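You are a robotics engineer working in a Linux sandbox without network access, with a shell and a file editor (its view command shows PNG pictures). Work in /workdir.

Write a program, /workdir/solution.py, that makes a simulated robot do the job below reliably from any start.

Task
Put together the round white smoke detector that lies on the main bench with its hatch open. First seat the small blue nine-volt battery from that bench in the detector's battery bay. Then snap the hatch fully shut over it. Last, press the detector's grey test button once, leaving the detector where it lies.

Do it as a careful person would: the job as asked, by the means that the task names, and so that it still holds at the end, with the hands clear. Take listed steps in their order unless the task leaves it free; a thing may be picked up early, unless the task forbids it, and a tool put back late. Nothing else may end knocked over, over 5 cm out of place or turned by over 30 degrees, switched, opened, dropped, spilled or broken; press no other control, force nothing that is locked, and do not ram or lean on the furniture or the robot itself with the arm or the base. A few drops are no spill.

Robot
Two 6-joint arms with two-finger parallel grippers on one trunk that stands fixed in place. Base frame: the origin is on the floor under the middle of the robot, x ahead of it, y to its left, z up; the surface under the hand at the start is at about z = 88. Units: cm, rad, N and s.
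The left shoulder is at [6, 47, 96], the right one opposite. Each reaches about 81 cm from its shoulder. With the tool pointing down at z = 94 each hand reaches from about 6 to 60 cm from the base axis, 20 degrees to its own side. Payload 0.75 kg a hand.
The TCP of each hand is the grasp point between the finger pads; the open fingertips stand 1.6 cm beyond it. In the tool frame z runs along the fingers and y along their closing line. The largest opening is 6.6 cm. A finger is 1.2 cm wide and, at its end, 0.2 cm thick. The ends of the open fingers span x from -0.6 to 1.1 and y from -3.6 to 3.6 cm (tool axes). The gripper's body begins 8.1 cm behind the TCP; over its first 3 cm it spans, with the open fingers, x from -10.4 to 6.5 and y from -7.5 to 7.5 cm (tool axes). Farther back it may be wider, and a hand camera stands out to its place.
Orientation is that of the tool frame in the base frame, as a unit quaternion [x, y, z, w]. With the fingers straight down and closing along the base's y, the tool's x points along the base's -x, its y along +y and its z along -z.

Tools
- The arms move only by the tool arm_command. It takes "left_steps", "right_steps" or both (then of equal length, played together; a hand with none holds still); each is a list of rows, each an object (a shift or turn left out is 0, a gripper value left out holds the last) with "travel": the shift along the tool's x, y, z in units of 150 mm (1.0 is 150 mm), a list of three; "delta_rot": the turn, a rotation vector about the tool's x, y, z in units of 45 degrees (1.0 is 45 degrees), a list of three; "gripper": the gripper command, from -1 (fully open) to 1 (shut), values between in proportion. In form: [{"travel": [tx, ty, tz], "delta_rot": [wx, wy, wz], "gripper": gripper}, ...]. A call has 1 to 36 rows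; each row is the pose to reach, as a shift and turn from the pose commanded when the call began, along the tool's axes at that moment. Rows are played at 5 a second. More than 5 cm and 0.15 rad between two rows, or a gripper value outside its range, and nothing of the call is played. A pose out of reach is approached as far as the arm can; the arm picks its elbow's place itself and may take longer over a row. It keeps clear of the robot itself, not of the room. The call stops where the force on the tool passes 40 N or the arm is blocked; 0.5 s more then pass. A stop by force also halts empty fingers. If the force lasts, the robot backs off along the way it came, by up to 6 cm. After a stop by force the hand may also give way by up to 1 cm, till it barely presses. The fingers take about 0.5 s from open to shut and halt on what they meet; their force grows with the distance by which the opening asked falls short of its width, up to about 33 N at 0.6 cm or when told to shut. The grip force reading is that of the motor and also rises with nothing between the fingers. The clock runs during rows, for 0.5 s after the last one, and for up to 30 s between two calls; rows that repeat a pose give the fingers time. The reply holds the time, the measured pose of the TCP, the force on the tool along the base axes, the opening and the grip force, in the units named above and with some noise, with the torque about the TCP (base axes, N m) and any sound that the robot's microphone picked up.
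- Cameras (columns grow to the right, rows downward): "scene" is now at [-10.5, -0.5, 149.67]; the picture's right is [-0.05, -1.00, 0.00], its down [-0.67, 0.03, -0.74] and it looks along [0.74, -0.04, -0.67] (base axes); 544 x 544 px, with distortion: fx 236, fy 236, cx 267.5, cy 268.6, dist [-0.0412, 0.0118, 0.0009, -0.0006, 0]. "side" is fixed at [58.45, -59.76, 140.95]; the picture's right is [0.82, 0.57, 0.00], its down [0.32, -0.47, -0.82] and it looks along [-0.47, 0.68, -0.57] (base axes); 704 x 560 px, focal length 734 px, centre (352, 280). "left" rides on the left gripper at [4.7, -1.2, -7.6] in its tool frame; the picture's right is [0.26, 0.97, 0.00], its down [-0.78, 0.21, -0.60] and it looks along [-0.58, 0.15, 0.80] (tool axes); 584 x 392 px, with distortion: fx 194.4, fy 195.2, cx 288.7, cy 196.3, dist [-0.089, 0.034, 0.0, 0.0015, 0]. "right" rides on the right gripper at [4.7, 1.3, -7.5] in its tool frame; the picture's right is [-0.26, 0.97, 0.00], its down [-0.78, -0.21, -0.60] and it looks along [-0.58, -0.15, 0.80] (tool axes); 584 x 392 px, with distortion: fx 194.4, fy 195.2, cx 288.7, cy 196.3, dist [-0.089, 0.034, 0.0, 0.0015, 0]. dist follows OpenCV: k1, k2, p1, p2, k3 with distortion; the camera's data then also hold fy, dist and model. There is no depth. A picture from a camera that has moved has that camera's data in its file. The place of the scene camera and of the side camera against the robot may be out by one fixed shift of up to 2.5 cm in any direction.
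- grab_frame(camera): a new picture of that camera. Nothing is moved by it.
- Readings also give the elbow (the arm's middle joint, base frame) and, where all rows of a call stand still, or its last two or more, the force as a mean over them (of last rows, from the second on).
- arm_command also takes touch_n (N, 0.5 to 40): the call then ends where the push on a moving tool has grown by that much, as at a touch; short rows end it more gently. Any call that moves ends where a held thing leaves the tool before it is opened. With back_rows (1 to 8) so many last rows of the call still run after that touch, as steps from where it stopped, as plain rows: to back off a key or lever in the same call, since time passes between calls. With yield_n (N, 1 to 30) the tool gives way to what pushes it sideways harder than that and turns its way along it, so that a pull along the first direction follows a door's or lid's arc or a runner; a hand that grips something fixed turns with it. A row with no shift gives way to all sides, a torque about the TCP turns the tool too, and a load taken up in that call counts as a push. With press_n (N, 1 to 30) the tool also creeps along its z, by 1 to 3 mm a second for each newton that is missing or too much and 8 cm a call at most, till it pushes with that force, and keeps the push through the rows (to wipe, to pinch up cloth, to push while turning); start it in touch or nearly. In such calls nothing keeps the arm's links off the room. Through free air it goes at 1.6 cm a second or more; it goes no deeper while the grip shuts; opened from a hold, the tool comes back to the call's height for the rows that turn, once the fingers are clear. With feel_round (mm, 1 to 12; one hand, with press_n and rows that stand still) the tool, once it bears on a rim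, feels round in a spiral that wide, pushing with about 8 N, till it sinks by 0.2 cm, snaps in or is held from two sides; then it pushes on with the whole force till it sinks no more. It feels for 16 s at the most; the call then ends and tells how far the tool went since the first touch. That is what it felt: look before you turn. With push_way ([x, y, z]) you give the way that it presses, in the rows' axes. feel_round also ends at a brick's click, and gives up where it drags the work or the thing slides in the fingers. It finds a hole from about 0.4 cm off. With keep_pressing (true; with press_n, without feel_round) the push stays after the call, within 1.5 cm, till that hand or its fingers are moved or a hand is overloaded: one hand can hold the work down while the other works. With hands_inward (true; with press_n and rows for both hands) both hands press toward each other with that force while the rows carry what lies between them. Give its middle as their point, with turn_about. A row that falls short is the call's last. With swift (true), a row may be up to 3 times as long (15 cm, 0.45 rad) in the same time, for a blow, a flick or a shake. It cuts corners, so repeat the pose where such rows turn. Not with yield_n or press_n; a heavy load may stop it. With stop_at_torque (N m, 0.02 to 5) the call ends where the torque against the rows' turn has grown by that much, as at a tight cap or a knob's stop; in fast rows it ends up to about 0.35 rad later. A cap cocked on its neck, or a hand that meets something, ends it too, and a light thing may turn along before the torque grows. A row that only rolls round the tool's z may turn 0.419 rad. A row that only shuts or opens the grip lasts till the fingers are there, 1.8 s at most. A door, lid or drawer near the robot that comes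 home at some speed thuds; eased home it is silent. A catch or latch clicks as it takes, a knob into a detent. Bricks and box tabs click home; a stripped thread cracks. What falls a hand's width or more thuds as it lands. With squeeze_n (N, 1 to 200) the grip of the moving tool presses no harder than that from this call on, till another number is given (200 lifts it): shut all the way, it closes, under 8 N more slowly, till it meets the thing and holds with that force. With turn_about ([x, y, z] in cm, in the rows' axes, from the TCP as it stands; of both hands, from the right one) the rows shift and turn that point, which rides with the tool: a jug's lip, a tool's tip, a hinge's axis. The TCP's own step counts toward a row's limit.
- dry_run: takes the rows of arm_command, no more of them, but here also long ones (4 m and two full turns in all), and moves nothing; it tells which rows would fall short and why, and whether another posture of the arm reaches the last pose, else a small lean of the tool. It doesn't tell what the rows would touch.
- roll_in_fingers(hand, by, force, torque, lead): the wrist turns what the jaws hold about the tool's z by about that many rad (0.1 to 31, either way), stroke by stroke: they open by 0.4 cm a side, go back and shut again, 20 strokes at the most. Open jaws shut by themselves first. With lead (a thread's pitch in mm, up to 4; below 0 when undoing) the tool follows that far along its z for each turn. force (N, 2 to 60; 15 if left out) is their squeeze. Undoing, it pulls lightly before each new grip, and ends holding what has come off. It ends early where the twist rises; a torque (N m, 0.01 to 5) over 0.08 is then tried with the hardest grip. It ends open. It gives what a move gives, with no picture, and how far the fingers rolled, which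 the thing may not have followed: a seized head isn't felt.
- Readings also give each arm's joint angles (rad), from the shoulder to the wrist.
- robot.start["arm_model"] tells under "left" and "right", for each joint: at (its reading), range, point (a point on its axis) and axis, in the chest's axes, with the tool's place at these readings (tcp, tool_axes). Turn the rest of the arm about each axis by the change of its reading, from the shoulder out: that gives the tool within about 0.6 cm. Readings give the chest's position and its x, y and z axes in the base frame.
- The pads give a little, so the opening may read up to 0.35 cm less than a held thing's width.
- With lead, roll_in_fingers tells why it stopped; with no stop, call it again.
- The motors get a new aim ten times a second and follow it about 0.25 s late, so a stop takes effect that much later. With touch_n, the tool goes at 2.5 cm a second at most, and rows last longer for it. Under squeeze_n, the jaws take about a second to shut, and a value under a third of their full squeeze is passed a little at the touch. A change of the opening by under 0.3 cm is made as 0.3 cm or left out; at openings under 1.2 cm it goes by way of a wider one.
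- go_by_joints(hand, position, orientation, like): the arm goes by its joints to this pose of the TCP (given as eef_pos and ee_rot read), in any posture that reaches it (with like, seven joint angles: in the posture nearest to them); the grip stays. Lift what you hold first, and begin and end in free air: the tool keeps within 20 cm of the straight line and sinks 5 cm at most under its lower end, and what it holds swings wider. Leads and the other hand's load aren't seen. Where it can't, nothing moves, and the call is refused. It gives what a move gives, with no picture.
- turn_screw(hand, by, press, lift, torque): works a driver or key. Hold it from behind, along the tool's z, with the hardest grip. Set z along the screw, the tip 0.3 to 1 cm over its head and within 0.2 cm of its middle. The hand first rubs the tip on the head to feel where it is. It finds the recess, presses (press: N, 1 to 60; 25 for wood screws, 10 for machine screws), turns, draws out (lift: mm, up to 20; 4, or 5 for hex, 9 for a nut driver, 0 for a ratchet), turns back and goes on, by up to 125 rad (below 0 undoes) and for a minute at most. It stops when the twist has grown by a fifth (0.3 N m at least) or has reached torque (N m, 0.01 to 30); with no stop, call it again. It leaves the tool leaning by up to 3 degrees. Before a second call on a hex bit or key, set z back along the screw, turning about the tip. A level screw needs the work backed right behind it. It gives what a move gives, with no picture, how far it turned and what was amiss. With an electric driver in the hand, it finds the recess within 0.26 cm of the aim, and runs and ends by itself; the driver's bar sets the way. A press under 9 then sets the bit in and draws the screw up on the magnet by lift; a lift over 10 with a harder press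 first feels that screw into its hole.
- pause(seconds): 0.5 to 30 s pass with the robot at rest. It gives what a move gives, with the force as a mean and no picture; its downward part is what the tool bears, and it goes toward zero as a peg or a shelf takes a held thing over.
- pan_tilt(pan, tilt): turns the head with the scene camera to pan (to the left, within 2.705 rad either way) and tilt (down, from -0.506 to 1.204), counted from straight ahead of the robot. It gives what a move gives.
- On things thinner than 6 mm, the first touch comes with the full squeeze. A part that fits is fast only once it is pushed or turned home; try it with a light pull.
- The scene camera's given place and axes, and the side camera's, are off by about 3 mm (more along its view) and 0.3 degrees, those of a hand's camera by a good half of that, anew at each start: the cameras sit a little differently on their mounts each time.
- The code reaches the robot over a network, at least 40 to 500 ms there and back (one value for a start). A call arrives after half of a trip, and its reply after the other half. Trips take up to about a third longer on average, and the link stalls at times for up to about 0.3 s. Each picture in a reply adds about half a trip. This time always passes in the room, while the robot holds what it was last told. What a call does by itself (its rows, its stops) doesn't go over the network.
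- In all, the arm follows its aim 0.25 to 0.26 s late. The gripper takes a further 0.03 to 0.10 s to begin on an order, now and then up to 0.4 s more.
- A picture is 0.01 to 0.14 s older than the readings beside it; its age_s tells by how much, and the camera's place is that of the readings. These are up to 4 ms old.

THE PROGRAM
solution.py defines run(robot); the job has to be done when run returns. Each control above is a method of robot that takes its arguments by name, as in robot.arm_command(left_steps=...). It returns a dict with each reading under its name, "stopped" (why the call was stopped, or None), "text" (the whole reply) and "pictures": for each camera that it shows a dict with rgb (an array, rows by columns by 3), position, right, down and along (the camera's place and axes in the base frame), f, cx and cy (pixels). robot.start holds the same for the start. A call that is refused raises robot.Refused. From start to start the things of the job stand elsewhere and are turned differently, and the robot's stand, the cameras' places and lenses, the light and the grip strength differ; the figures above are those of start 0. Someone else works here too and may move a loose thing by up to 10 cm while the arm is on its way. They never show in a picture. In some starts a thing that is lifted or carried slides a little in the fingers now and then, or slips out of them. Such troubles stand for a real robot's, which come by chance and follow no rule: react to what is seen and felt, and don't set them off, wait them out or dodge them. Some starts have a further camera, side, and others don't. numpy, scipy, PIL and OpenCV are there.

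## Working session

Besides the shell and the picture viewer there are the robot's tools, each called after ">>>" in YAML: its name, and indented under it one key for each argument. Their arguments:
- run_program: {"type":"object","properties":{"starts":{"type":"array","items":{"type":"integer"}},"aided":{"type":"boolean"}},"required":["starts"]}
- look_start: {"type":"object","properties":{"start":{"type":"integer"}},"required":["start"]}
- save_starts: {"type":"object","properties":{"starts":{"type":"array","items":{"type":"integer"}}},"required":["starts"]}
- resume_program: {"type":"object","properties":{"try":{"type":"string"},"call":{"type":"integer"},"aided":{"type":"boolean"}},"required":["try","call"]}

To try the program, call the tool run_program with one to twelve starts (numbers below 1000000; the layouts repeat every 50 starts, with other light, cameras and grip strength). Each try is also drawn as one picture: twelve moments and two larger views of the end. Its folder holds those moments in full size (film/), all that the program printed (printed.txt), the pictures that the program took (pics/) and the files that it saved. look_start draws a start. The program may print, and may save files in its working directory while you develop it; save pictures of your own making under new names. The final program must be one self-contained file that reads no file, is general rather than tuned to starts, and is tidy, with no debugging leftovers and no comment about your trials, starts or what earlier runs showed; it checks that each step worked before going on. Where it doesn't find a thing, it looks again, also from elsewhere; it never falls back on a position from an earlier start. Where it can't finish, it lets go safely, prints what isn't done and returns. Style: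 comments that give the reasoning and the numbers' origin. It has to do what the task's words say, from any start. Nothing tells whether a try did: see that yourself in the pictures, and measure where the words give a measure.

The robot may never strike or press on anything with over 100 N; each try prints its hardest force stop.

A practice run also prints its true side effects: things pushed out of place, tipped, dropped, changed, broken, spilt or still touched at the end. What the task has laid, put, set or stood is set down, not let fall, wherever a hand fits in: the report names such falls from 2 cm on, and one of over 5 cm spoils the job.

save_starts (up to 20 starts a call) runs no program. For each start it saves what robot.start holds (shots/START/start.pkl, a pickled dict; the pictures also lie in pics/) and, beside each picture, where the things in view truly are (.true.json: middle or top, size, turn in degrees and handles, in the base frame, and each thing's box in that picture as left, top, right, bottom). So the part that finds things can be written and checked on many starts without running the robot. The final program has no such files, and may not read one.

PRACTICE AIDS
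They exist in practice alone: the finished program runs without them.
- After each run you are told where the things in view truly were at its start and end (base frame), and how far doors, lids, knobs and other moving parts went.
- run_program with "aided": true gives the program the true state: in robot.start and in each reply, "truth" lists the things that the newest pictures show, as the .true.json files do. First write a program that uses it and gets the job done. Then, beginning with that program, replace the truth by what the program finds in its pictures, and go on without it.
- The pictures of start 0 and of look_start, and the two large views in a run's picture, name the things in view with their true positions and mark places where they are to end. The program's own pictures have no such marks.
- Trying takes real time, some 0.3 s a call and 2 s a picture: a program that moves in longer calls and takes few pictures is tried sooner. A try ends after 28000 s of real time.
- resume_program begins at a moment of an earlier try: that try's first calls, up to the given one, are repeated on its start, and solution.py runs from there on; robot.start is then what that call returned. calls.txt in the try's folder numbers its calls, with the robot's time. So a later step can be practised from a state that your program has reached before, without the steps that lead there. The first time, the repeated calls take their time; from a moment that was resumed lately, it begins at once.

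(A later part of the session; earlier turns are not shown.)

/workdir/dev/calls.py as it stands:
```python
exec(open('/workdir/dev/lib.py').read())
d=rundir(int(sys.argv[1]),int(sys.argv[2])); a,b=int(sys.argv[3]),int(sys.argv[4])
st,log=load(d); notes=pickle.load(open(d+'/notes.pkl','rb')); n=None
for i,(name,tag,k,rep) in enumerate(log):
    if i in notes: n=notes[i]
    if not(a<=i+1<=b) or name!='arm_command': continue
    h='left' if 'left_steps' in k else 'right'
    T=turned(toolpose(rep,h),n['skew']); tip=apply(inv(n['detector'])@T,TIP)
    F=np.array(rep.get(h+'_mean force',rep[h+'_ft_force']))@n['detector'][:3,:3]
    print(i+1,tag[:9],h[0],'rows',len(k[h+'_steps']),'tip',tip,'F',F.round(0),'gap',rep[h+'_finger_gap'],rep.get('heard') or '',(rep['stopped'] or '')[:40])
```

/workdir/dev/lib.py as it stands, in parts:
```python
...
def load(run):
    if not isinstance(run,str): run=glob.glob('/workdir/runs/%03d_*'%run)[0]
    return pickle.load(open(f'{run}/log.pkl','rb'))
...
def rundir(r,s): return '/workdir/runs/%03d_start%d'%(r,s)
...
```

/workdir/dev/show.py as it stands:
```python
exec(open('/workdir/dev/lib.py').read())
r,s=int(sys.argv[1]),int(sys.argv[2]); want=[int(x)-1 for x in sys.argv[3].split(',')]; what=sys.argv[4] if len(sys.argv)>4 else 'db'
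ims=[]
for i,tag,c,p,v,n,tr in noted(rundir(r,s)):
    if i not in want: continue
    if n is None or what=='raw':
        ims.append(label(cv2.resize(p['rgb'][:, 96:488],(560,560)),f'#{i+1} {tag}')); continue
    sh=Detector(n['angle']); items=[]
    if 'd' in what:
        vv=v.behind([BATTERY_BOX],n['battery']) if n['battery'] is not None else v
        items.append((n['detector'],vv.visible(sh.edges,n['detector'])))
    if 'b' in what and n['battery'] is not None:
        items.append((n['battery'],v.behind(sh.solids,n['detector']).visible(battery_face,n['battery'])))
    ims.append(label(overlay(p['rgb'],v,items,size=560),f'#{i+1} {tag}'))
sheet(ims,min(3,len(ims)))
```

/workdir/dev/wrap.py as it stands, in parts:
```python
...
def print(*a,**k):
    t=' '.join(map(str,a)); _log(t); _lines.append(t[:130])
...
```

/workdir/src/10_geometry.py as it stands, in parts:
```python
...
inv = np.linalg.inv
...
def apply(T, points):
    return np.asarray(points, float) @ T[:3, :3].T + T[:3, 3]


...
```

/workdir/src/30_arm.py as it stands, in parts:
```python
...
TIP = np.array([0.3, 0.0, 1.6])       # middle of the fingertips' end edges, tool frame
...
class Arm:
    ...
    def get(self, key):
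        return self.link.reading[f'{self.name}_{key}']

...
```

```bash
cd /workdir && for s in 6 13 4 18; do echo "=== $s"; sed -n '/>> shut_hatch/,$p' runs/017_start$s/trace.txt | cut -c1-170 | head -14; done; for s in 11 17; do echo "=== $s";  cut -c1-170 runs/017_start$s/trace.txt; done
```

```text
=== 6
>> shut_hatch #58 t=100
>> sweep_hatch #58 t=100
 #62 l see_hatch=rais g6.6 d [40.3 14.1 88.0] y-95 | [-0.0 -1.8 2.1] y1 l4 | T [0.0 -1.9 2.0] y0 l0 d [40.0 15.1] y-90 h31
Trying again: the detector does not look as it should with its hatch down.
>> let_go #62 t=114
>> inspect_detector #63 t=116
 #68 l inspect_d=Fals g6.6 d [40.3 14.1 88.0] y-95 | [-0.0 -1.8 2.1] y1 l4 | T [0.0 -1.9 2.0] y0 l0 d [40.0 15.1] y-90 h31
>> survey #68 t=124
>> inspect_detector #71 t=134
 #73 r inspect_d=True g6.6 d [40.6 15.6 86.9] y-95 | [1.4 -1.9 3.1] y0 l4 | T [0.0 -1.9 2.0] y0 l0 d [40.0 15.1] y-90 h31
>> shut_hatch #73 t=141
>> inspect_detector #73 t=141
 #76 l inspect_d=True g6.6 d [40.4 14.7 87.7] y-93 | [0.5 -1.8 2.4] y-2 l4 | T [0.0 -1.9 2.0] y0 l0 d [40.0 15.1] y-90 h31
 #80 l see_hatch=rais g6.6 d [40.4 14.7 87.7] y-93 | [0.5 -1.8 2.4] y-2 l4 | T [0.0 -1.9 2.0] y0 l0 d [40.0 15.1] y-90 h31
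=== 13
>> shut_hatch #37 t=63
>> sweep_hatch #37 t=63
 #41 r see_hatch=rais g6.6 d [40.3 0.5 87.8] y-89 | [-0.1 -1.9 2.1] y0 l2 | T [-0.0 -2.0 2.0] y0 l0 d [40.0 0.1] y-90 h37
Trying again: the detector does not look as it should with its hatch down.
>> let_go #41 t=80
>> inspect_detector #42 t=82
 #45 r inspect_d=True g6.6 d [40.4 0.7 88.1] y-89 | [0.2 -1.9 1.8] y0 l2 | T [-0.0 -2.0 2.0] y0 l0 d [40.0 0.1] y-90 h37
>> shut_hatch #45 t=86
 #47 r see_hatch=rais g6.6 d [40.4 0.7 88.1] y-89 | [0.2 -1.9 1.8] y0 l2 | T [-0.0 -2.0 2.0] y0 l0 d [40.0 0.1] y-90 h37
Trying again: the detector does not look as it should with its hatch down.
>> let_go #47 t=89
>> inspect_detector #48 t=91
 #51 r inspect_d=True g6.6 d [40.4 0.7 88.0] y-89 | [0.1 -1.9 1.9] y1 l2 | T [-0.0 -2.0 2.0] y0 l0 d [40.0 0.1] y-90 h37
>> shut_hatch #51 t=94
=== 4
>> shut_hatch #37 t=59
>> sweep_hatch #37 t=59
 #41 r see_hatch=rais g6.6 d [35.1 4.9 87.6] y-88 | [-0.1 -1.9 2.2] y0 l4 | T [-0.0 -2.0 2.0] y0 l0 d [34.9 4.8] y-89 h23
Trying again: the detector does not look as it should with its hatch down.
>> let_go #41 t=75
>> inspect_detector #42 t=77
 #45 r inspect_d=True g6.6 d [35.2 4.9 87.8] y-88 | [-0.0 -2.0 2.0] y1 l4 | T [-0.0 -2.0 2.0] y0 l0 d [34.9 4.8] y-89 h23
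>> shut_hatch #45 t=80
 #47 r see_hatch=21.0 g6.6 d [35.2 4.8 87.8] y-88 | [-0.1 -2.1 2.0] y1 l4 | T [-0.0 -2.0 2.0] y0 l0 d [34.9 4.8] y-89 h23
#49 shut_hatch click
 #52 r see_hatch=3.0 g6.6 d [35.5 4.8 87.8] y-87 | [-0.2 -2.3 2.0] y-0 l4 | T [-0.0 -2.0 2.0] y0 l0 d [34.9 4.8] y-89 h-0
>> press_button #52 t=91
 #54 r see_detec=True g0.0 d [35.2 4.7 87.6] y-88 | [-0.3 -2.1 2.2] y0 l4 | T [-0.0 -2.0 2.0] y0 l0 d [34.9 4.8] y-89 h-0
#56 press_button click
=== 18
>> shut_hatch #52 t=85
>> sweep_hatch #52 t=85
 #56 r see_hatch=rais g6.6 d [39.9 5.6 87.5] y-89 | [-0.1 -1.9 1.6] y2 l1 | T [-0.0 -2.2 2.0] y0 l0 d [40.0 5.0] y-90 h24
Trying again: the detector does not look as it should with its hatch down.
>> let_go #56 t=100
>> inspect_detector #57 t=102
 #62 r inspect_d=Fals g6.6 d [39.9 5.6 87.5] y-89 | [-0.1 -1.9 1.6] y2 l1 | T [-0.0 -2.2 2.0] y0 l0 d [40.0 5.0] y-90 h24
>> survey #62 t=112
>> inspect_detector #65 t=118
 #69 r inspect_d=Fals g6.6 d [39.9 5.6 87.5] y-89 | [-0.1 -1.9 1.6] y2 l1 | T [-0.0 -2.2 2.0] y0 l0 d [40.0 5.0] y-90 h24
>> inspect_detector #69 t=130
 #72 l inspect_d=True g6.6 d [40.1 4.7 86.8] y-89 | [-1.0 -2.0 2.3] y2 l1 | T [-0.0 -2.2 2.0] y0 l0 d [40.0 5.0] y-90 h24
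>> shut_hatch #72 t=138
 #76 l see_hatch=27.0 g6.6 d [40.2 4.7 88.1] y-90 | [-0.9 -2.2 1.1] y3 l1 | T [-0.0 -2.2 2.0] y0 l0 d [40.0 5.0] y-90 h24
=== 11
>> survey #2 t=0
>> inspect_detector #6 t=7
 #8 r inspect_d=True g6.6 d [34.7 10.5 87.6] y-89 | - | T [19.5 8.6 0.8] y-171 l0 d [35.0 10.0] y-90 h105
>> locate_battery #8 t=13
 #10 r locate_ba=None g6.6 d [34.7 10.5 87.6] y-89 | [20.2 8.0 0.7] y-171 l1 | T [19.5 8.6 0.8] y-171 l0 d [35.0 10.0] y-90 h105
>> plan #10 t=16
   plan right yaw 0 tilt 0 [31.2 -6.4 88.4] y-100 l0
>> pick #10 t=16
 #12 r look=Fals g5.0 d [34.7 10.5 87.6] y-89 | [19.8 8.2 0.5] y-171 l1 | T [19.5 8.6 0.8] y-171 l0 d [35.0 10.0] y-90 h105
 #14 r look=Fals g5.0 d [34.7 10.5 87.6] y-89 | [28.3 10.7 0.7] y-172 l1 | T [27.6 10.6 0.8] y-172 l0 d [35.0 10.0] y-90 h105
Trying again: the battery is not where it was.
>> let_go #14 t=26
>> inspect_detector #15 t=29
 #18 r inspect_d=True g6.6 d [34.7 10.5 87.7] y-89 | [28.3 10.6 0.6] y-172 l1 | T [27.6 10.6 0.8] y-172 l0 d [35.0 10.0] y-90 h105
>> locate_battery #18 t=34
 #20 r locate_ba=None g6.6 d [34.7 10.5 87.7] y-89 | [28.2 10.1 0.4] y-172 l1 | T [27.6 10.6 0.8] y-172 l0 d [35.0 10.0] y-90 h105
>> plan #20 t=38
   plan right yaw 0 tilt 0 [31.2 -6.4 88.5] y-100 l0
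>> pick #20 t=38
 #22 r look=Fals g5.0 d [34.7 10.5 87.7] y-89 | [28.1 10.1 0.6] y-172 l3 | T [27.6 10.6 0.8] y-172 l0 d [35.0 10.0] y-90 h105
 #24 r look=Fals g5.0 d [34.7 10.5 87.7] y-89 | [28.0 10.3 0.8] y-171 l2 | T [27.6 10.6 0.8] y-172 l0 d [35.0 10.0] y-90 h105
 #26 r look=Fals g4.9 d [34.7 10.5 87.7] y-89 | [28.1 10.3 0.8] y-171 l1 | T [27.6 10.6 0.8] y-172 l0 d [35.0 10.0] y-90 h105
 #30 r look=Fals g2.5 d [34.7 10.5 87.7] y-89 | [28.2 10.6 3.4] y-170 l1 | T [27.7 10.9 3.4] y-172 l0 d [35.0 10.0] y-90 h105
>> set_down #30 t=52
 #32 r look=Fals g2.5 d [34.7 10.5 87.7] y-89 | [17.0 -3.7 3.3] y-11 l0 | T [17.4 -3.6 3.3] y-13 l3 d [35.0 10.0] y-90 h105
 #36 r look=Fals g4.9 d [34.7 10.5 87.7] y-89 | [16.7 -4.0 0.9] y-12 l3 | T [17.1 -3.9 0.8] y-13 l0 d [35.0 10.0] y-90 h105
>> plan #36 t=65
   plan left yaw 90 tilt 25 -
>> inspect_detector #36 t=65
 #40 l inspect_d=True g6.6 d [34.9 10.3 88.1] y-93 | [16.8 -2.7 0.4] y-7 l3 | T [17.1 -3.9 0.8] y-13 l0 d [35.0 10.0] y-90 h105
>> plan #40 t=73
   plan left yaw 90 tilt 25 -
>> pick #40 t=73
 #42 l look=Fals g6.6 d [34.9 10.3 88.1] y-93 | [15.9 -2.5 -0.2] y-13 l6 | T [17.1 -3.9 0.8] y-13 l0 d [35.0 10.0] y-90 h105
 #44 l look=Fals g6.6 d [34.9 10.3 88.1] y-93 | [16.4 -2.4 0.2] y-12 l6 | T [17.1 -3.9 0.8] y-13 l0 d [35.0 10.0] y-90 h105
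 #46 l look=Fals g6.6 d [34.9 10.3 88.1] y-93 | [16.5 -2.4 0.3] y-11 l4 | T [17.1 -3.9 0.8] y-13 l0 d [35.0 10.0] y-90 h105
 #50 l look=Fals g4.8 d [34.9 10.3 88.1] y-93 | [16.5 -2.5 2.6] y-12 l1 | T [17.0 -3.9 3.2] y-13 l0 d [35.0 10.0] y-90 h105
>> insert #50 t=92
 #52 l look=True g4.8 d [35.0 11.1 87.4] y-90 | [0.8 -8.5 6.3] y-3 l3 | T [0.8 -8.6 6.3] y-3 l2 d [35.0 10.0] y-90 h105
 #54 l look=True g4.8 d [34.9 11.2 87.3] y-90 | [0.1 -8.1 5.0] y1 l1 | T [0.1 -8.2 5.0] y1 l2 d [35.0 10.0] y-90 h105
 #56 l look=True g4.8 d [34.9 11.0 87.5] y-91 | [0.2 -2.0 4.7] y-0 l2 | T [0.1 -2.0 4.8] y0 l2 d [35.0 10.0] y-90 h105
 #58 l look=True g4.8 d [34.9 11.1 87.5] y-90 | [0.4 -2.0 4.1] y0 l0 | T [0.3 -2.0 4.2] y0 l1 d [35.0 10.0] y-90 h105
 #62 l look=True g6.6 d [34.8 11.0 87.4] y-91 | [-0.0 -1.9 2.0] y0 l3 | T [-0.1 -2.1 2.0] y0 l0 d [35.0 10.0] y-90 h105
>> push_home #62 t=110
 #67 l look=True g6.6 d [34.8 11.1 87.4] y-91 | [-0.0 -1.9 1.9] y0 l3 | T [-0.1 -2.1 2.0] y0 l0 d [35.0 10.1] y-90 h105
>> shut_hatch #67 t=120
>> sweep_hatch #67 t=120
 #71 l see_hatch=26.0 g6.6 d [35.0 11.0 87.6] y-92 | [-0.0 -2.1 1.8] y1 l3 | T [-0.1 -2.1 2.0] y0 l0 d [35.0 10.1] y-90 h24
#73 shut_hatch click
 #76 l see_hatch=1.0 g6.6 d [35.2 10.8 87.6] y-92 | [-0.3 -2.3 1.8] y1 l3 | T [-0.1 -2.1 2.0] y0 l0 d [35.1 10.0] y-91 h-0
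>> press_button #76 t=143
 #78 l see_detec=True g0.0 d [35.1 10.8 87.7] y-92 | [-0.2 -2.1 1.7] y1 l3 | T [-0.1 -2.1 2.0] y0 l0 d [35.1 10.0] y-91 h-0
#80 press_button click
Done: the battery is seated, the hatch is shut and the test button has been pressed.
=== 17
>> survey #2 t=0
>> inspect_detector #6 t=6
 #8 r inspect_d=True g6.6 d [40.5 14.4 87.9] y-91 | - | T [30.4 1.7 0.8] y58 l0 d [40.0 15.0] y-90 h105
>> locate_battery #8 t=13
 #10 r locate_ba=None g6.6 d [40.5 14.4 87.9] y-91 | [30.0 1.8 0.2] y58 l4 | T [30.4 1.7 0.8] y58 l0 d [40.0 15.0] y-90 h105
>> plan #10 t=17
   plan right yaw 180 tilt 0 [35.5 -1.5 88.7] y-80 l0
>> pick #10 t=17
 #12 r look=Fals g5.0 d [40.5 14.4 87.9] y-91 | [30.4 2.3 0.3] y57 l1 | T [30.4 1.7 0.8] y58 l0 d [40.0 15.0] y-90 h105
 #14 r look=Fals g5.0 d [40.5 14.4 87.9] y-91 | [30.2 2.1 0.8] y56 l3 | T [30.4 1.7 0.8] y58 l0 d [40.0 15.0] y-90 h105
 #16 r look=Fals g5.0 d [40.5 14.4 87.9] y-91 | [30.2 2.1 0.8] y56 l2 | T [30.4 1.7 0.8] y58 l0 d [40.0 15.0] y-90 h105
 #19 r look=Fals g2.5 d [40.5 14.4 87.9] y-91 | [29.9 1.9 3.7] y57 l1 | T [30.1 1.6 3.6] y58 l0 d [40.0 15.0] y-90 h105
>> set_down #19 t=32
#20 set_down stopped in row 9 (right hand): the held thing left the tool; the commanded pose is now the measured one the held thing left the tool; the commanded pose is n
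Trying again: the battery has slipped from the fingers.
>> let_go #20 t=36
>> inspect_detector #21 t=37
 #24 r inspect_d=True g6.6 d [40.5 14.4 88.0] y-91 | [20.1 -3.0 3.4] y24 l0 | T [23.0 -1.6 0.8] y38 l0 d [40.0 15.0] y-90 h105
>> locate_battery #24 t=43
 #28 r locate_ba=None g6.6 d [40.5 14.4 88.0] y-91 | [22.9 -1.6 0.3] y36 l2 | T [23.0 -1.6 0.8] y38 l0 d [40.0 15.0] y-90 h105
>> plan #28 t=54
   plan right yaw 180 tilt 0 [35.5 -1.5 88.8] y-80 l0
>> pick #28 t=54
 #30 r look=Fals g5.0 d [40.5 14.4 88.0] y-91 | [23.2 -1.2 0.6] y37 l3 | T [23.0 -1.6 0.8] y38 l0 d [40.0 15.0] y-90 h105
 #32 r look=Fals g5.0 d [40.5 14.4 88.0] y-91 | [23.1 -1.4 0.8] y36 l5 | T [23.0 -1.6 0.8] y38 l0 d [40.0 15.0] y-90 h105
 #34 r look=Fals g5.0 d [40.5 14.4 88.0] y-91 | [23.0 -1.5 0.9] y36 l2 | T [23.0 -1.6 0.8] y38 l0 d [40.0 15.0] y-90 h105
 #38 r look=Fals g2.5 d [40.5 14.4 88.0] y-91 | [23.2 -1.8 3.2] y35 l0 | T [23.2 -1.9 3.1] y37 l0 d [40.0 15.0] y-90 h105
>> set_down #38 t=70
 #40 r look=Fals g2.5 d [40.5 14.4 88.0] y-91 | [16.1 -4.7 3.3] y11 l0 | T [15.9 -4.8 3.2] y13 l1 d [40.0 15.0] y-90 h105
 #44 r look=Fals g4.9 d [40.5 14.4 88.0] y-91 | [16.0 -4.5 0.8] y12 l3 | T [15.7 -4.7 0.8] y13 l0 d [40.0 15.0] y-90 h105
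>> plan #44 t=78
   plan left yaw 90 tilt 25 -
>> inspect_detector #44 t=78
 #48 l inspect_d=True g6.6 d [39.8 15.1 88.0] y-90 | [16.6 -4.1 0.8] y11 l3 | T [15.7 -4.7 0.8] y13 l0 d [40.0 15.0] y-90 h105
>> plan #48 t=88
   plan left yaw 90 tilt 25 -
>> pick #48 t=88
 #50 l look=Fals g6.6 d [39.8 15.1 88.0] y-90 | [15.1 -4.6 0.2] y13 l5 | T [15.7 -4.7 0.8] y13 l0 d [40.0 15.0] y-90 h105
 #52 l look=Fals g6.6 d [39.8 15.1 88.0] y-90 | [15.4 -4.5 0.3] y14 l4 | T [15.7 -4.7 0.8] y13 l0 d [40.0 15.0] y-90 h105
 #54 l look=Fals g6.6 d [39.8 15.1 88.0] y-90 | [15.5 -4.5 0.4] y15 l3 | T [15.7 -4.7 0.8] y13 l0 d [40.0 15.0] y-90 h105
 #57 l look=Fals g4.8 d [39.8 15.1 88.0] y-90 | [15.4 -4.6 2.7] y15 l1 | T [15.6 -4.7 3.2] y14 l0 d [40.0 15.0] y-90 h105
>> insert #57 t=105
 #59 l look=True g4.8 d [39.7 15.6 87.5] y-89 | [0.5 -8.2 5.8] y-1 l2 | T [0.4 -8.2 5.7] y-1 l0 d [40.0 15.0] y-90 h105
 #61 l look=True g4.8 d [39.8 15.4 87.6] y-89 | [-0.2 -2.3 4.8] y0 l1 | T [-0.2 -2.4 4.9] y0 l2 d [40.0 15.0] y-90 h105
 #63 l look=True g4.8 d [39.8 15.4 87.6] y-89 | [0.3 -1.9 5.0] y0 l1 | T [0.3 -1.9 5.1] y0 l1 d [40.0 15.0] y-90 h105
 #65 l look=True g4.8 d [39.8 15.5 87.7] y-88 | [0.5 -2.0 4.1] y-0 l0 | T [0.4 -2.1 4.1] y0 l1 d [40.0 15.0] y-90 h105
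 #69 l look=True g6.6 d [39.5 15.8 87.5] y-82 | [-0.0 -2.1 2.1] y1 l3 | T [0.0 -2.2 2.0] y0 l0 d [39.8 15.3] y-83 h105
>> push_home #69 t=121
 #74 l look=True g6.6 d [39.5 15.7 87.5] y-82 | [-0.0 -2.0 2.0] y0 l3 | T [0.0 -2.1 2.0] y0 l0 d [39.8 15.3] y-83 h105
>> shut_hatch #74 t=131
>> sweep_hatch #74 t=131
 #78 l see_hatch=25.0 g6.6 d [39.8 15.6 87.7] y-82 | [-0.2 -2.2 1.8] y1 l3 | T [0.0 -2.1 2.0] y0 l0 d [39.8 15.3] y-83 h23
#81 shut_hatch click
 #84 l see_hatch=1.0 g6.6 d [40.0 15.6 87.7] y-82 | [-0.2 -2.4 1.9] y1 l3 | T [-0.1 -2.2 2.0] y0 l0 d [39.9 15.2] y-83 h-0
>> press_button #84 t=155
 #86 l see_detec=True g0.0 d [39.8 15.4 87.6] y-83 | [-0.3 -2.2 1.9] y1 l3 | T [-0.1 -2.2 2.0] y0 l0 d [39.9 15.2] y-83 h-0
#87 press_button click
Done: the battery is seated, the hatch is shut and the test button has been pressed.
```

```bash
cd /workdir && sed -n '/>> insert/,$p' runs/017_start14/trace.txt | cut -c1-170; python3 dev/calls.py 17 8 36 53;  python3 dev/calls.py 17 14 40 69; grep -h "see_hatch" runs/01[67]_*/trace.txt | awk '{print $3, $NF}' | tr '\n' ';'
```

```text
>> insert #39 t=88
 #41 l look=True g4.8 d [39.8 9.6 87.9] y-90 | [0.3 -8.2 5.3] y1 l1 | T [0.2 -8.3 5.2] y1 l0 d [40.0 10.0] y-90 h105
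 #43 l look=True g4.8 d [39.8 9.6 87.9] y-90 | [0.3 -2.0 4.8] y-0 l1 | T [0.3 -2.1 4.9] y0 l1 d [40.0 10.0] y-90 h105
 #45 l look=True g4.8 d [39.8 9.6 88.0] y-90 | [0.2 -1.8 4.0] y0 l0 | T [0.1 -1.8 4.0] y0 l1 d [40.0 10.0] y-90 h105
 #49 l look=True g6.5 d [39.7 10.0 87.9] y-92 | [-0.0 -1.8 2.0] y0 l3 | T [-0.0 -1.9 2.0] y0 l0 d [39.9 10.4] y-92 h105
>> push_home #49 t=107
 #54 l look=True g6.6 d [39.7 10.0 87.9] y-92 | [-0.0 -1.8 2.0] y0 l4 | T [-0.0 -1.9 2.0] y0 l0 d [39.9 10.4] y-92 h105
>> shut_hatch #54 t=118
>> sweep_hatch #54 t=118
 #58 l see_hatch=29.0 g6.6 d [40.0 10.1 88.0] y-92 | [0.1 -2.0 2.0] y1 l4 | T [-0.0 -1.9 2.0] y0 l0 d [39.9 10.4] y-92 h28
#60 shut_hatch click
 #63 l see_hatch=2.0 g6.6 d [40.1 10.1 87.9] y-92 | [0.1 -2.1 2.0] y1 l4 | T [-0.0 -1.9 2.0] y0 l0 d [39.8 10.4] y-92 h-0
>> press_button #63 t=143
 #65 l see_detec=True g0.0 d [40.0 10.2 87.8] y-92 | [0.2 -2.0 2.1] y1 l4 | T [-0.0 -1.9 2.0] y0 l0 d [39.8 10.4] y-92 h-0
#66 press_button click
Done: the battery is seated, the hatch is shut and the test button has been pressed.
37 sweep_hat r rows 16 tip [-0.16 -1.94 11.72] F [-21.  16.   4.] gap 0.0  
38 sweep_hat r rows 32 tip [ 0.14 -3.13  8.32] F [-0. -1. -9.] gap 0.0  
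39 shut_hatc r rows 13 tip [-0.01 -1.92  9.28] F [20. -9. -6.] gap 6.6  
41 shut_hatc r rows 5 tip [-0.05 -4.48  5.87] F [ 25. -13.  -6.] gap 0.0  
42 shut_hatc r rows 10 tip [-0.11 -4.29  4.31] F [-7.  4. 20.] gap 0.0  
43 shut_hatc r rows 5 tip [-0.14 -4.31  4.11] F [ 3. -2. 22.] gap 0.02 click stopped in row 5 (right hand): the force
44 shut_hatc r rows 5 tip [-0.37 -4.17  8.91] F [ 2. -1. -9.] gap 0.0  
45 shut_hatc r rows 4 tip [-0.04 -1.95  9.23] F [ 21. -10.  -5.] gap 6.6  
47 press_but r rows 8 tip [-1.01  2.91  6.84] F [ 1. -1.  4.] gap 0.0  
49 press_but r rows 3 tip [-0.86  3.06  6.58] F [ 24. -15.  -6.] gap 0.0  
50 press_but r rows 9 tip [-1.01  2.89  4.7 ] F [ 5. -2.  7.] gap 0.0 click 
51 press_but r rows 5 tip [-0.89  2.96  6.39] F [ 3. -3. -9.] gap 0.0  
52  r rows 5 tip [ 0.34  2.28 13.65] F [ 0. -1. -9.] gap 0.0  
53  r rows 32 tip [ 34.16 -14.19  18.79] F [-9.  9.  6.] gap 6.56  
40 insert l rows 6 tip [ 0.4  -8.18  4.97] F [16.  7. -2.] gap 4.75  
42 insert l rows 10 tip [ 0.24 -2.05  4.64] F [-14. -10.  -2.] gap 4.75  
44 insert l rows 3 tip [ 0.21 -1.82  3.8 ] F [3. 2. 6.] gap 4.75  
46 insert l rows 3 tip [ 0.16 -1.89  3.72] F [-1. -0.  0.] gap 5.28  
47 insert l rows 5 tip [-0.02 -1.99  5.32] F [ -2.  -1. -10.] gap 5.36  
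48 insert l rows 5 tip [-0.07 -6.52  6.53] F [16.  9. -0.] gap 6.55  
50 push_home l rows 6 tip [ 1.97 -1.9   5.68] F [-15. -11.  -4.] gap 0.0  
51 push_home l rows 11 tip [ 1.26 -1.82  3.32] F [ 5.  3. 16.] gap 0.0  
52 push_home l rows 5 tip [ 1.72 -1.95  5.08] F [-8. -4. -7.] gap 0.0  
53 push_home l rows 6 tip [ 0.39 -6.26  6.61] F [16.  9.  1.] gap 6.6  
55 sweep_hat l rows 12 tip [-0.15 -2.16 11.89] F [-15. -14.  -8.] gap 0.0  
56 sweep_hat l rows 32 tip [-0.22 -3.    8.48] F [-11. -11.  -7.] gap 0.0  
57 shut_hatc l rows 9 tip [ 0.12 -1.85  8.99] F [17. 13.  3.] gap 6.6  
59 shut_hatc l rows 6 tip [-0.06 -4.46  5.75] F [3. 2. 5.] gap 0.0  
60 shut_hatc l rows 10 tip [ 0.03 -4.37  3.91] F [ 3.  1. 16.] gap 0.0 click 
61 shut_hatc l rows 5 tip [ 0.06 -4.45  5.89] F [-1.  0. -8.] gap 0.0  
62 shut_hatc l rows 5 tip [ 0.06 -2.02  8.92] F [-1.  0. -7.] gap 6.6  
64 press_but l rows 6 tip [-1.11  2.84  6.73] F [-13. -13.  -4.] gap 0.0  
66 press_but l rows 10 tip [-0.84  3.18  4.72] F [-5. -6.  5.] gap 0.0 click 
67 press_but l rows 4 tip [-1.1   2.94  6.51] F [-2. -1. -9.] gap 0.0  
68  l rows 5 tip [-1.28  2.86 13.26] F [-10.  -9.  -8.] gap 0.0  
69  l rows 32 tip [-22.25 -16.79  18.63] F [ 8. 10.  6.] gap 6.57  
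see_hatch=22.0 h22;see_hatch=2.0 h-0;see_hatch=28.0 h22;see_hatch=2.0 h-0;see_hatch=23.0 h25;see_hatch=2.0 h-0;see_hatch=30.0 h26;see_hatch=2.0 h-0;see_hatch=27.0 h25;see_hatch=2.0 h-0;see_hatch=28.0 h24;see_hatch=1.0 h-0;see_hatch=30.0 h27;see_hatch=1.0 h-0;see_hatch=22.0 h17;see_hatch=2.0 h-0;see_hatch=26.0 h24;see_hatch=1.0 h-0;see_hatch=29.0 h24;see_hatch=2.0 h-0;see_hatch=rais h37;see_hatch=rais h37;see_hatch=rais h37;see_hatch=29.0 h28;see_hatch=2.0 h-0;see_hatch=25.0 h23;see_hatch=1.0 h-0;see_hatch=rais h24;see_hatch=27.0 h24;see_hatch=2.0 h-0;see_hatch=rais h23;see_hatch=21.0 h23;see_hatch=3.0 h-0;see_hatch=rais h31;see_hatch=rais h31;see_hatch=rais h31;see_hatch=16.0 h15;see_hatch=2.0 h-0;see_hatch=25.0 h24;see_hatch=1.0 h-0;
```

```bash
cd /workdir && python3 dev/calls.py 17 17 60 70; cat > dev/thing.py <<'E'
exec(open('/workdir/dev/lib.py').read())
d=rundir(int(sys.argv[1]),int(sys.argv[2])); name=sys.argv[3]
st,log=load(d); last=None
for i,(n,tag,k,rep) in enumerate(log):
    for x in rep.get('truth',[]):
        if x['name']==name:
            c=(x['centre'],x['yaw'])
            if c!=last: print(i+1,tag,c,x.get('size'))
            last=c
E
python3 dev/thing.py 17 11 "filled trim board"; python3 dev/thing.py 17 11 "nine-volt battery" | head -5; python3 dev/show.py 17 11 "12,14,24,26,30" raw; python3 dev/calls.py 17 11 19 32
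```

```text
60 insert l rows 10 tip [-0.02 -2.17  4.65] F [-12. -10.  -2.] gap 4.76  
62 insert l rows 3 tip [ 0.3  -1.79  4.8 ] F [-13.  -9.  -1.] gap 4.76  
64 insert l rows 4 tip [ 0.37 -1.89  3.84] F [2. 2. 7.] gap 4.76  
66 insert l rows 3 tip [ 0.52 -1.95  3.72] F [5. 3. 9.] gap 5.38  
67 insert l rows 5 tip [ 0.31 -2.29  6.02] F [  1.  -0. -12.] gap 5.36  
68 insert l rows 5 tip [-0.02 -6.13  6.31] F [13.  9. -2.] gap 6.57  
70 push_home l rows 6 tip [ 2.17 -2.1   5.86] F [-15.  -8.  -3.] gap 0.0  
1  ([55.0, -20.0, 88.9], -88.0) [24.0, 13.0, 1.8]
25 pick ([55.1, -20.0, 88.9], -88.0) [24.0, 13.0, 1.8]
27 pick ([55.3, -19.9, 88.9], -88.0) [24.0, 13.0, 1.8]
28 pick ([55.3, -19.9, 88.9], -89.0) [24.0, 13.0, 1.8]
1  ([43.6, -9.5, 88.8], 99.0) [4.8, 2.6, 1.7]
13 pick ([45.6, -17.6, 88.8], 98.0) [4.8, 2.6, 1.7]
28 pick ([45.9, -17.6, 88.9], 98.0) [4.8, 2.6, 1.7]
29 pick ([45.9, -17.7, 91.4], 98.0) [4.8, 2.6, 1.7]
31 set_down ([31.4, -7.4, 91.3], -103.0) [4.8, 2.6, 1.7]
19 locate_ba r rows 12 tip [24.68 11.65 13.97] F [ 12. -19.  -9.] gap 6.6  
21 pick r rows 5 tip [28.27 10.05 14.16] F [-11.  16.   4.] gap 5.0  
23 pick r rows 7 tip [28.11 10.08  3.76] F [-1.  3.  5.] gap 5.0  
25 pick r rows 5 tip [27.93 10.25  1.33] F [-4.  2. 16.] gap 4.86  
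27 pick r rows 3 tip [27.83 10.41  1.33] F [-1. -1.  4.] gap 4.95  
28 pick r rows 3 tip [27.85 10.62  1.37] F [ 1. -2.  1.] gap 2.51  
29 pick r rows 5 tip [27.97 10.59  3.91] F [-1. -0. -9.] gap 2.51  
31 set_down r rows 26 tip [17.21 -3.78  3.8 ] F [15. -9. -3.] gap 2.51  
```

View /workdir/dev/a.png

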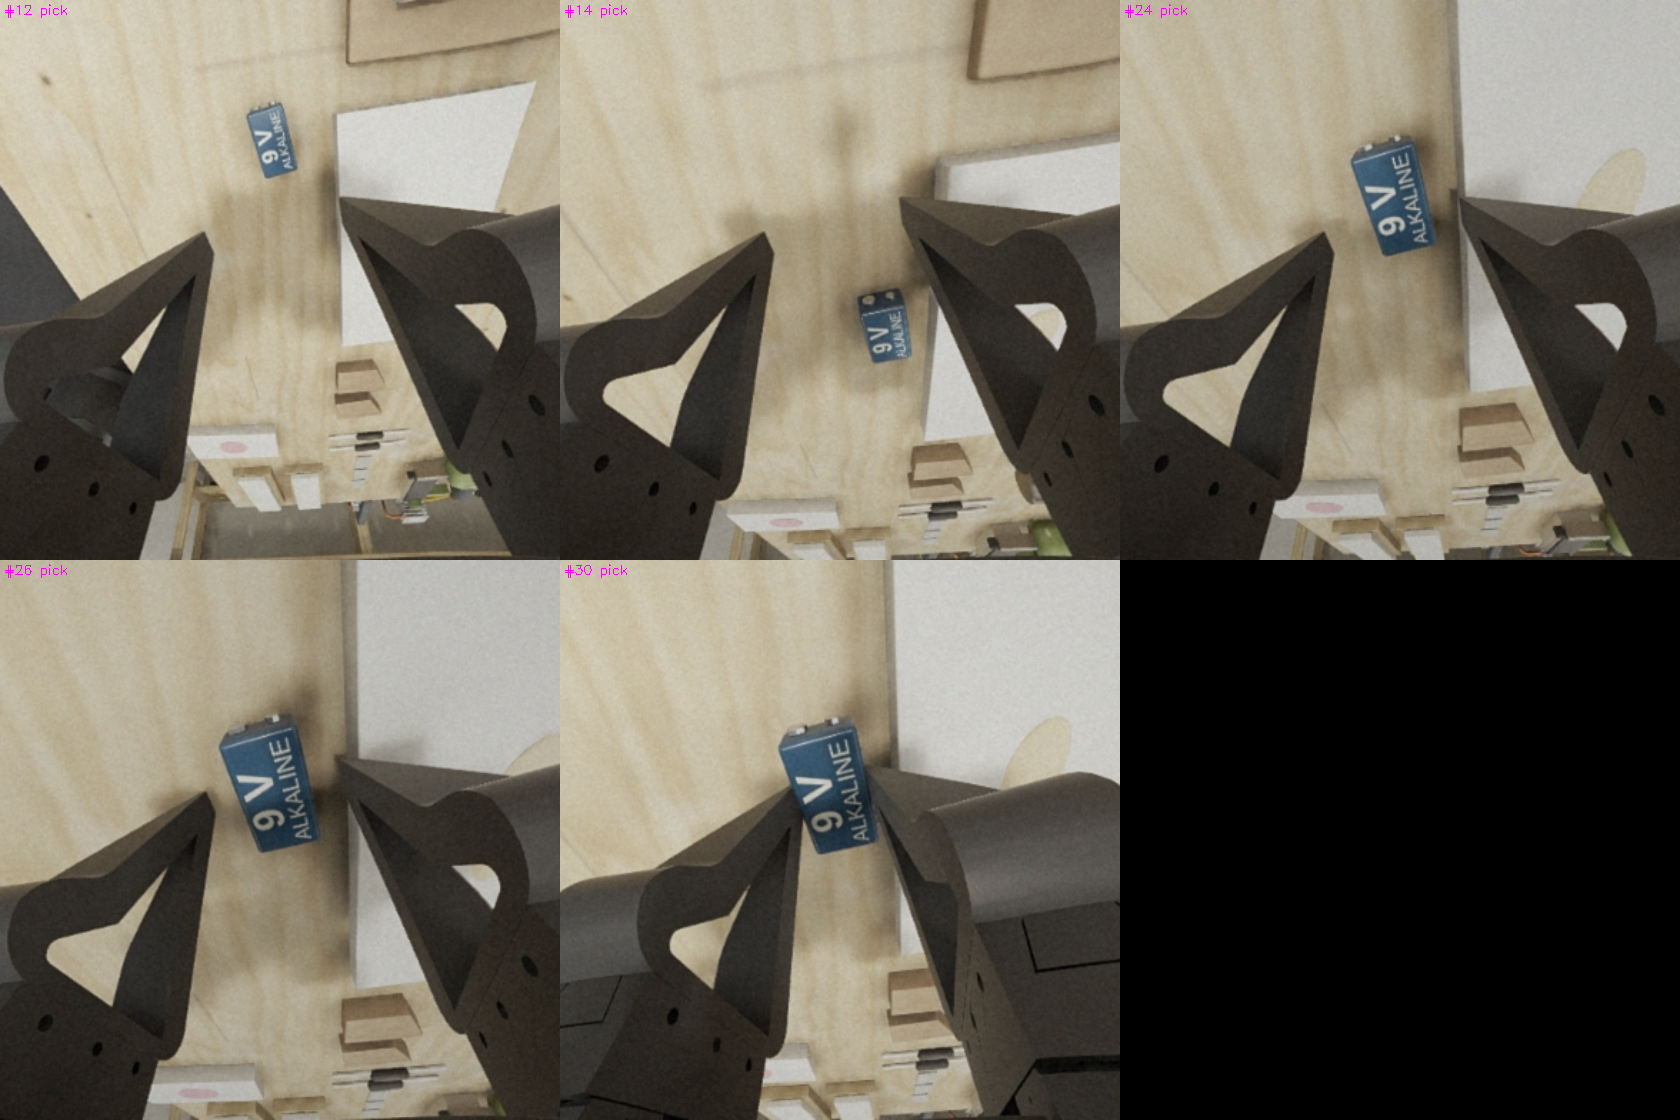

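```bash
cd /workdir && cat dev/lib.py | head -60; cat > dev/z1.py <<'E'
exec(open('/workdir/dev/lib.py').read())
import glob
for d in sorted(glob.glob('/workdir/runs/01[6-9]_*')+glob.glob('/workdir/runs/02*')):
    st,log=load(d); notes=pickle.load(open(d+'/notes.pkl','rb'))
    hs=[apply(inv(n['held']),TIP) for i,n in notes.items() if n['held'] is not None and log[i][1]=='insert']
    cl=[]
    for i,(name,tag,k,rep) in enumerate(log):
        if 'click' in str(rep.get('heard')):
            h='left' if 'left_steps' in k else 'right'
            j=i
            while len(log[j][2].get(h+'_steps',[]))==5 and log[j][2][h+'_steps'][0].get('gripper') is None: j-=1
            cl.append((tag[:5],i-j,np.round(rep.get(h+'_mean force',rep[h+'_ft_force'])[2])))
    print(d[-11:],np.mean(hs,0).round(2) if hs else '',np.std(hs,0).round(2) if hs else '',*['%s%d:%.0f'%c for c in cl])
E
python3 dev/z1.py
```

```text
import glob,pickle,json,sys,time
for _f in sorted(glob.glob('/workdir/src/*.py')): exec(compile(open(_f).read(),_f,'exec'))
np.set_printoptions(precision=2,suppress=True,linewidth=220)
def load(run):
    if not isinstance(run,str): run=glob.glob('/workdir/runs/%03d_*'%run)[0]
    return pickle.load(open(f'{run}/log.pkl','rb'))
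def shot(i): return pickle.load(open(f'/workdir/shots/{i}/start.pkl','rb'))
def truth(rep): return {x['name']:x for x in rep['truth']}
def shot_truth(i):
    out={}
    for f in glob.glob(f'/workdir/shots/{i}/pics/*.true.json'):
        d=json.load(open(f))
        for x in (d if isinstance(d,list) else d.get('things',d)): out[x['name']]=x
    return out
def toolpose(r,h): return pose(r[h+'_eef_pos'],Rot.from_quat(r[h+'_ee_rot']).as_rotvec())
def frames(run,cams=('left','right')):
    st,log=load(run); rd=st; tr=truth(st) if 'truth' in st else {}
    for i,(n,tag,k,rep) in enumerate(log):
        if 'clock' in rep: rd=rep
        if 'truth' in rep: tr={**tr,**truth(rep)}
        for c,p in rep['pictures'].items():
            if c in cams: yield i,tag,c,p,rd,tr
def overlay(rgb,view,items,zoom=3,crop=None,size=None):
    """items: (T, marks)"""
    pts=np.vstack([view.pixels(apply(T,m[:,:3])) for T,m in items if len(m)] or [np.array([[290,190.]])])
    if crop is None:
        lo,hi=pts.min(0),pts.max(0); c=(lo+hi)/2; h=max(hi-lo)/2+12; crop=(c[0],c[1],h)
    cx,cy,h=crop; size=size or int(2*h*zoom); z=size/(2*h)
    M=np.array([[z,0,-(cx-h)*z],[0,z,-(cy-h)*z]])
    im=cv2.warpAffine(rgb,M,(size,size),flags=cv2.INTER_CUBIC)
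    for T,m in items:
        if not len(m): continue
        n,f,cl=view.match(T,m,1.5); at=view.pixels(apply(T,m[:,:3]))
        for a,c_ in zip(at,cl):
            p=np.round((M@np.r_[a,1])*16).astype(int)
            cv2.circle(im,tuple(p),20,(0,200,0) if c_>.4 else (255,0,0),-1,cv2.LINE_AA,4)
    return im
def label(im,t):
    im=np.ascontiguousarray(im).copy(); cv2.putText(im,t,(4,14),0,0.45,(255,0,255),1); return im
def sheet(ims,cols,out='/workdir/dev/a.png',w=None):
    w=w or ims[0].shape[1]; h=int(round(ims[0].shape[0]*w/ims[0].shape[1]))
    ims=[cv2.resize(i,(w,h),interpolation=cv2.INTER_AREA if i.shape[1]>w else cv2.INTER_CUBIC) for i in ims]
    while len(ims)%cols: ims.append(np.zeros_like(ims[0]))
    cv2.imwrite(out,np.vstack([np.hstack(ims[i:i+cols]) for i in range(0,len(ims),cols)])[:,:,::-1])
def rect(rgb,view,T,z,x0,x1,y0,y1,s):
    X,Y=np.meshgrid(np.arange(x0,x1,1/s),np.arange(y1,y0,-1/s))
    uv=view.pixels(apply(T,np.stack([X,Y,np.full_like(X,z)],-1))).astype(np.float32)
    return cv2.remap(rgb,uv,None,cv2.INTER_CUBIC)
_mounts={}
def mount(run,h):
    if (run,h) not in _mounts:
        best=(0,None)
        for i,tag,c,p,rd,tr in list(frames(run,(h,)))[:12]:
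            if rd[h+'_finger_gap']<4.4: continue
            M=inv(toolpose(rd,h))@camera_pose(p); v=View(p,M); sh=lambda e: finger_edges(rd[h+'_finger_gap'])
            T=v.fit(sh,np.eye(4),[.3,.3,.3,.2,.2,.2],(14,8,4,2,2)); sc=v.score(sh,T)
            if sc>best[0]: best=(sc,inv(T)@M)
        _mounts[run,h]=best[1]
    return _mounts[run,h]
def handview(run,h,p,rd,mrun=None):
016_start16 [ 0.04 -0.02  0.3 ] [0.01 0.03 0.07] shut_1:26 press0:4
016_start21 [ 0.05  0.05 -0.15] [0.   0.02 0.  ] shut_0:20 press0:13
/016_start3 [0.04 0.08 0.27] [0.   0.01 0.01] shut_1:18 press0:10
016_start30 [ 0.05  0.08 -0.02] [0.01 0.03 0.01] shut_0:18 press0:7
/016_start5 [-0.01 -0.07 -0.  ] [0.   0.02 0.01] shut_2:38 press0:6
/016_start7 [-0.02 -0.24 -0.28] [0.01 0.01 0.01] shut_1:28 press0:7
/017_start0 [ 0.06 -0.06  0.22] [0.   0.02 0.  ] shut_2:30 press0:9
/017_start1 [ 0.06  0.21 -0.22] [0.   0.02 0.02] shut_1:25 press0:13
017_start11 [-0.02 -0.14 -0.01] [0.   0.02 0.01] shut_0:23 press0:5
017_start12 [ 0.06  0.05 -0.06] [0.01 0.02 0.02] shut_1:27 press0:6
017_start13 [ 0.06 -0.11 -0.07] [0.   0.02 0.01]
017_start14 [-0.03 -0.02 -0.24] [0.   0.01 0.02] shut_0:16 press0:5
017_start17 [-0.03  0.1  -0.24] [0.01 0.02 0.02] shut_1:31 press0:4
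017_start18 [ 0.03  0.13 -0.03] [0.01 0.02 0.03] shut_1:24 press0:14
/017_start4 [ 0.05 -0.04 -0.08] [0.   0.01 0.02] shut_0:22 press0:17
/017_start6 [-0.03 -0.12  0.06] [0.01 0.02 0.12]
/017_start8 [ 0.06 -0.1  -0.01] [0.   0.01 0.01] shut_1:22 press0:7
/017_start9 [ 0.04 -0.01  0.16] [0.01 0.02 0.02] shut_0:15 press0:8
```

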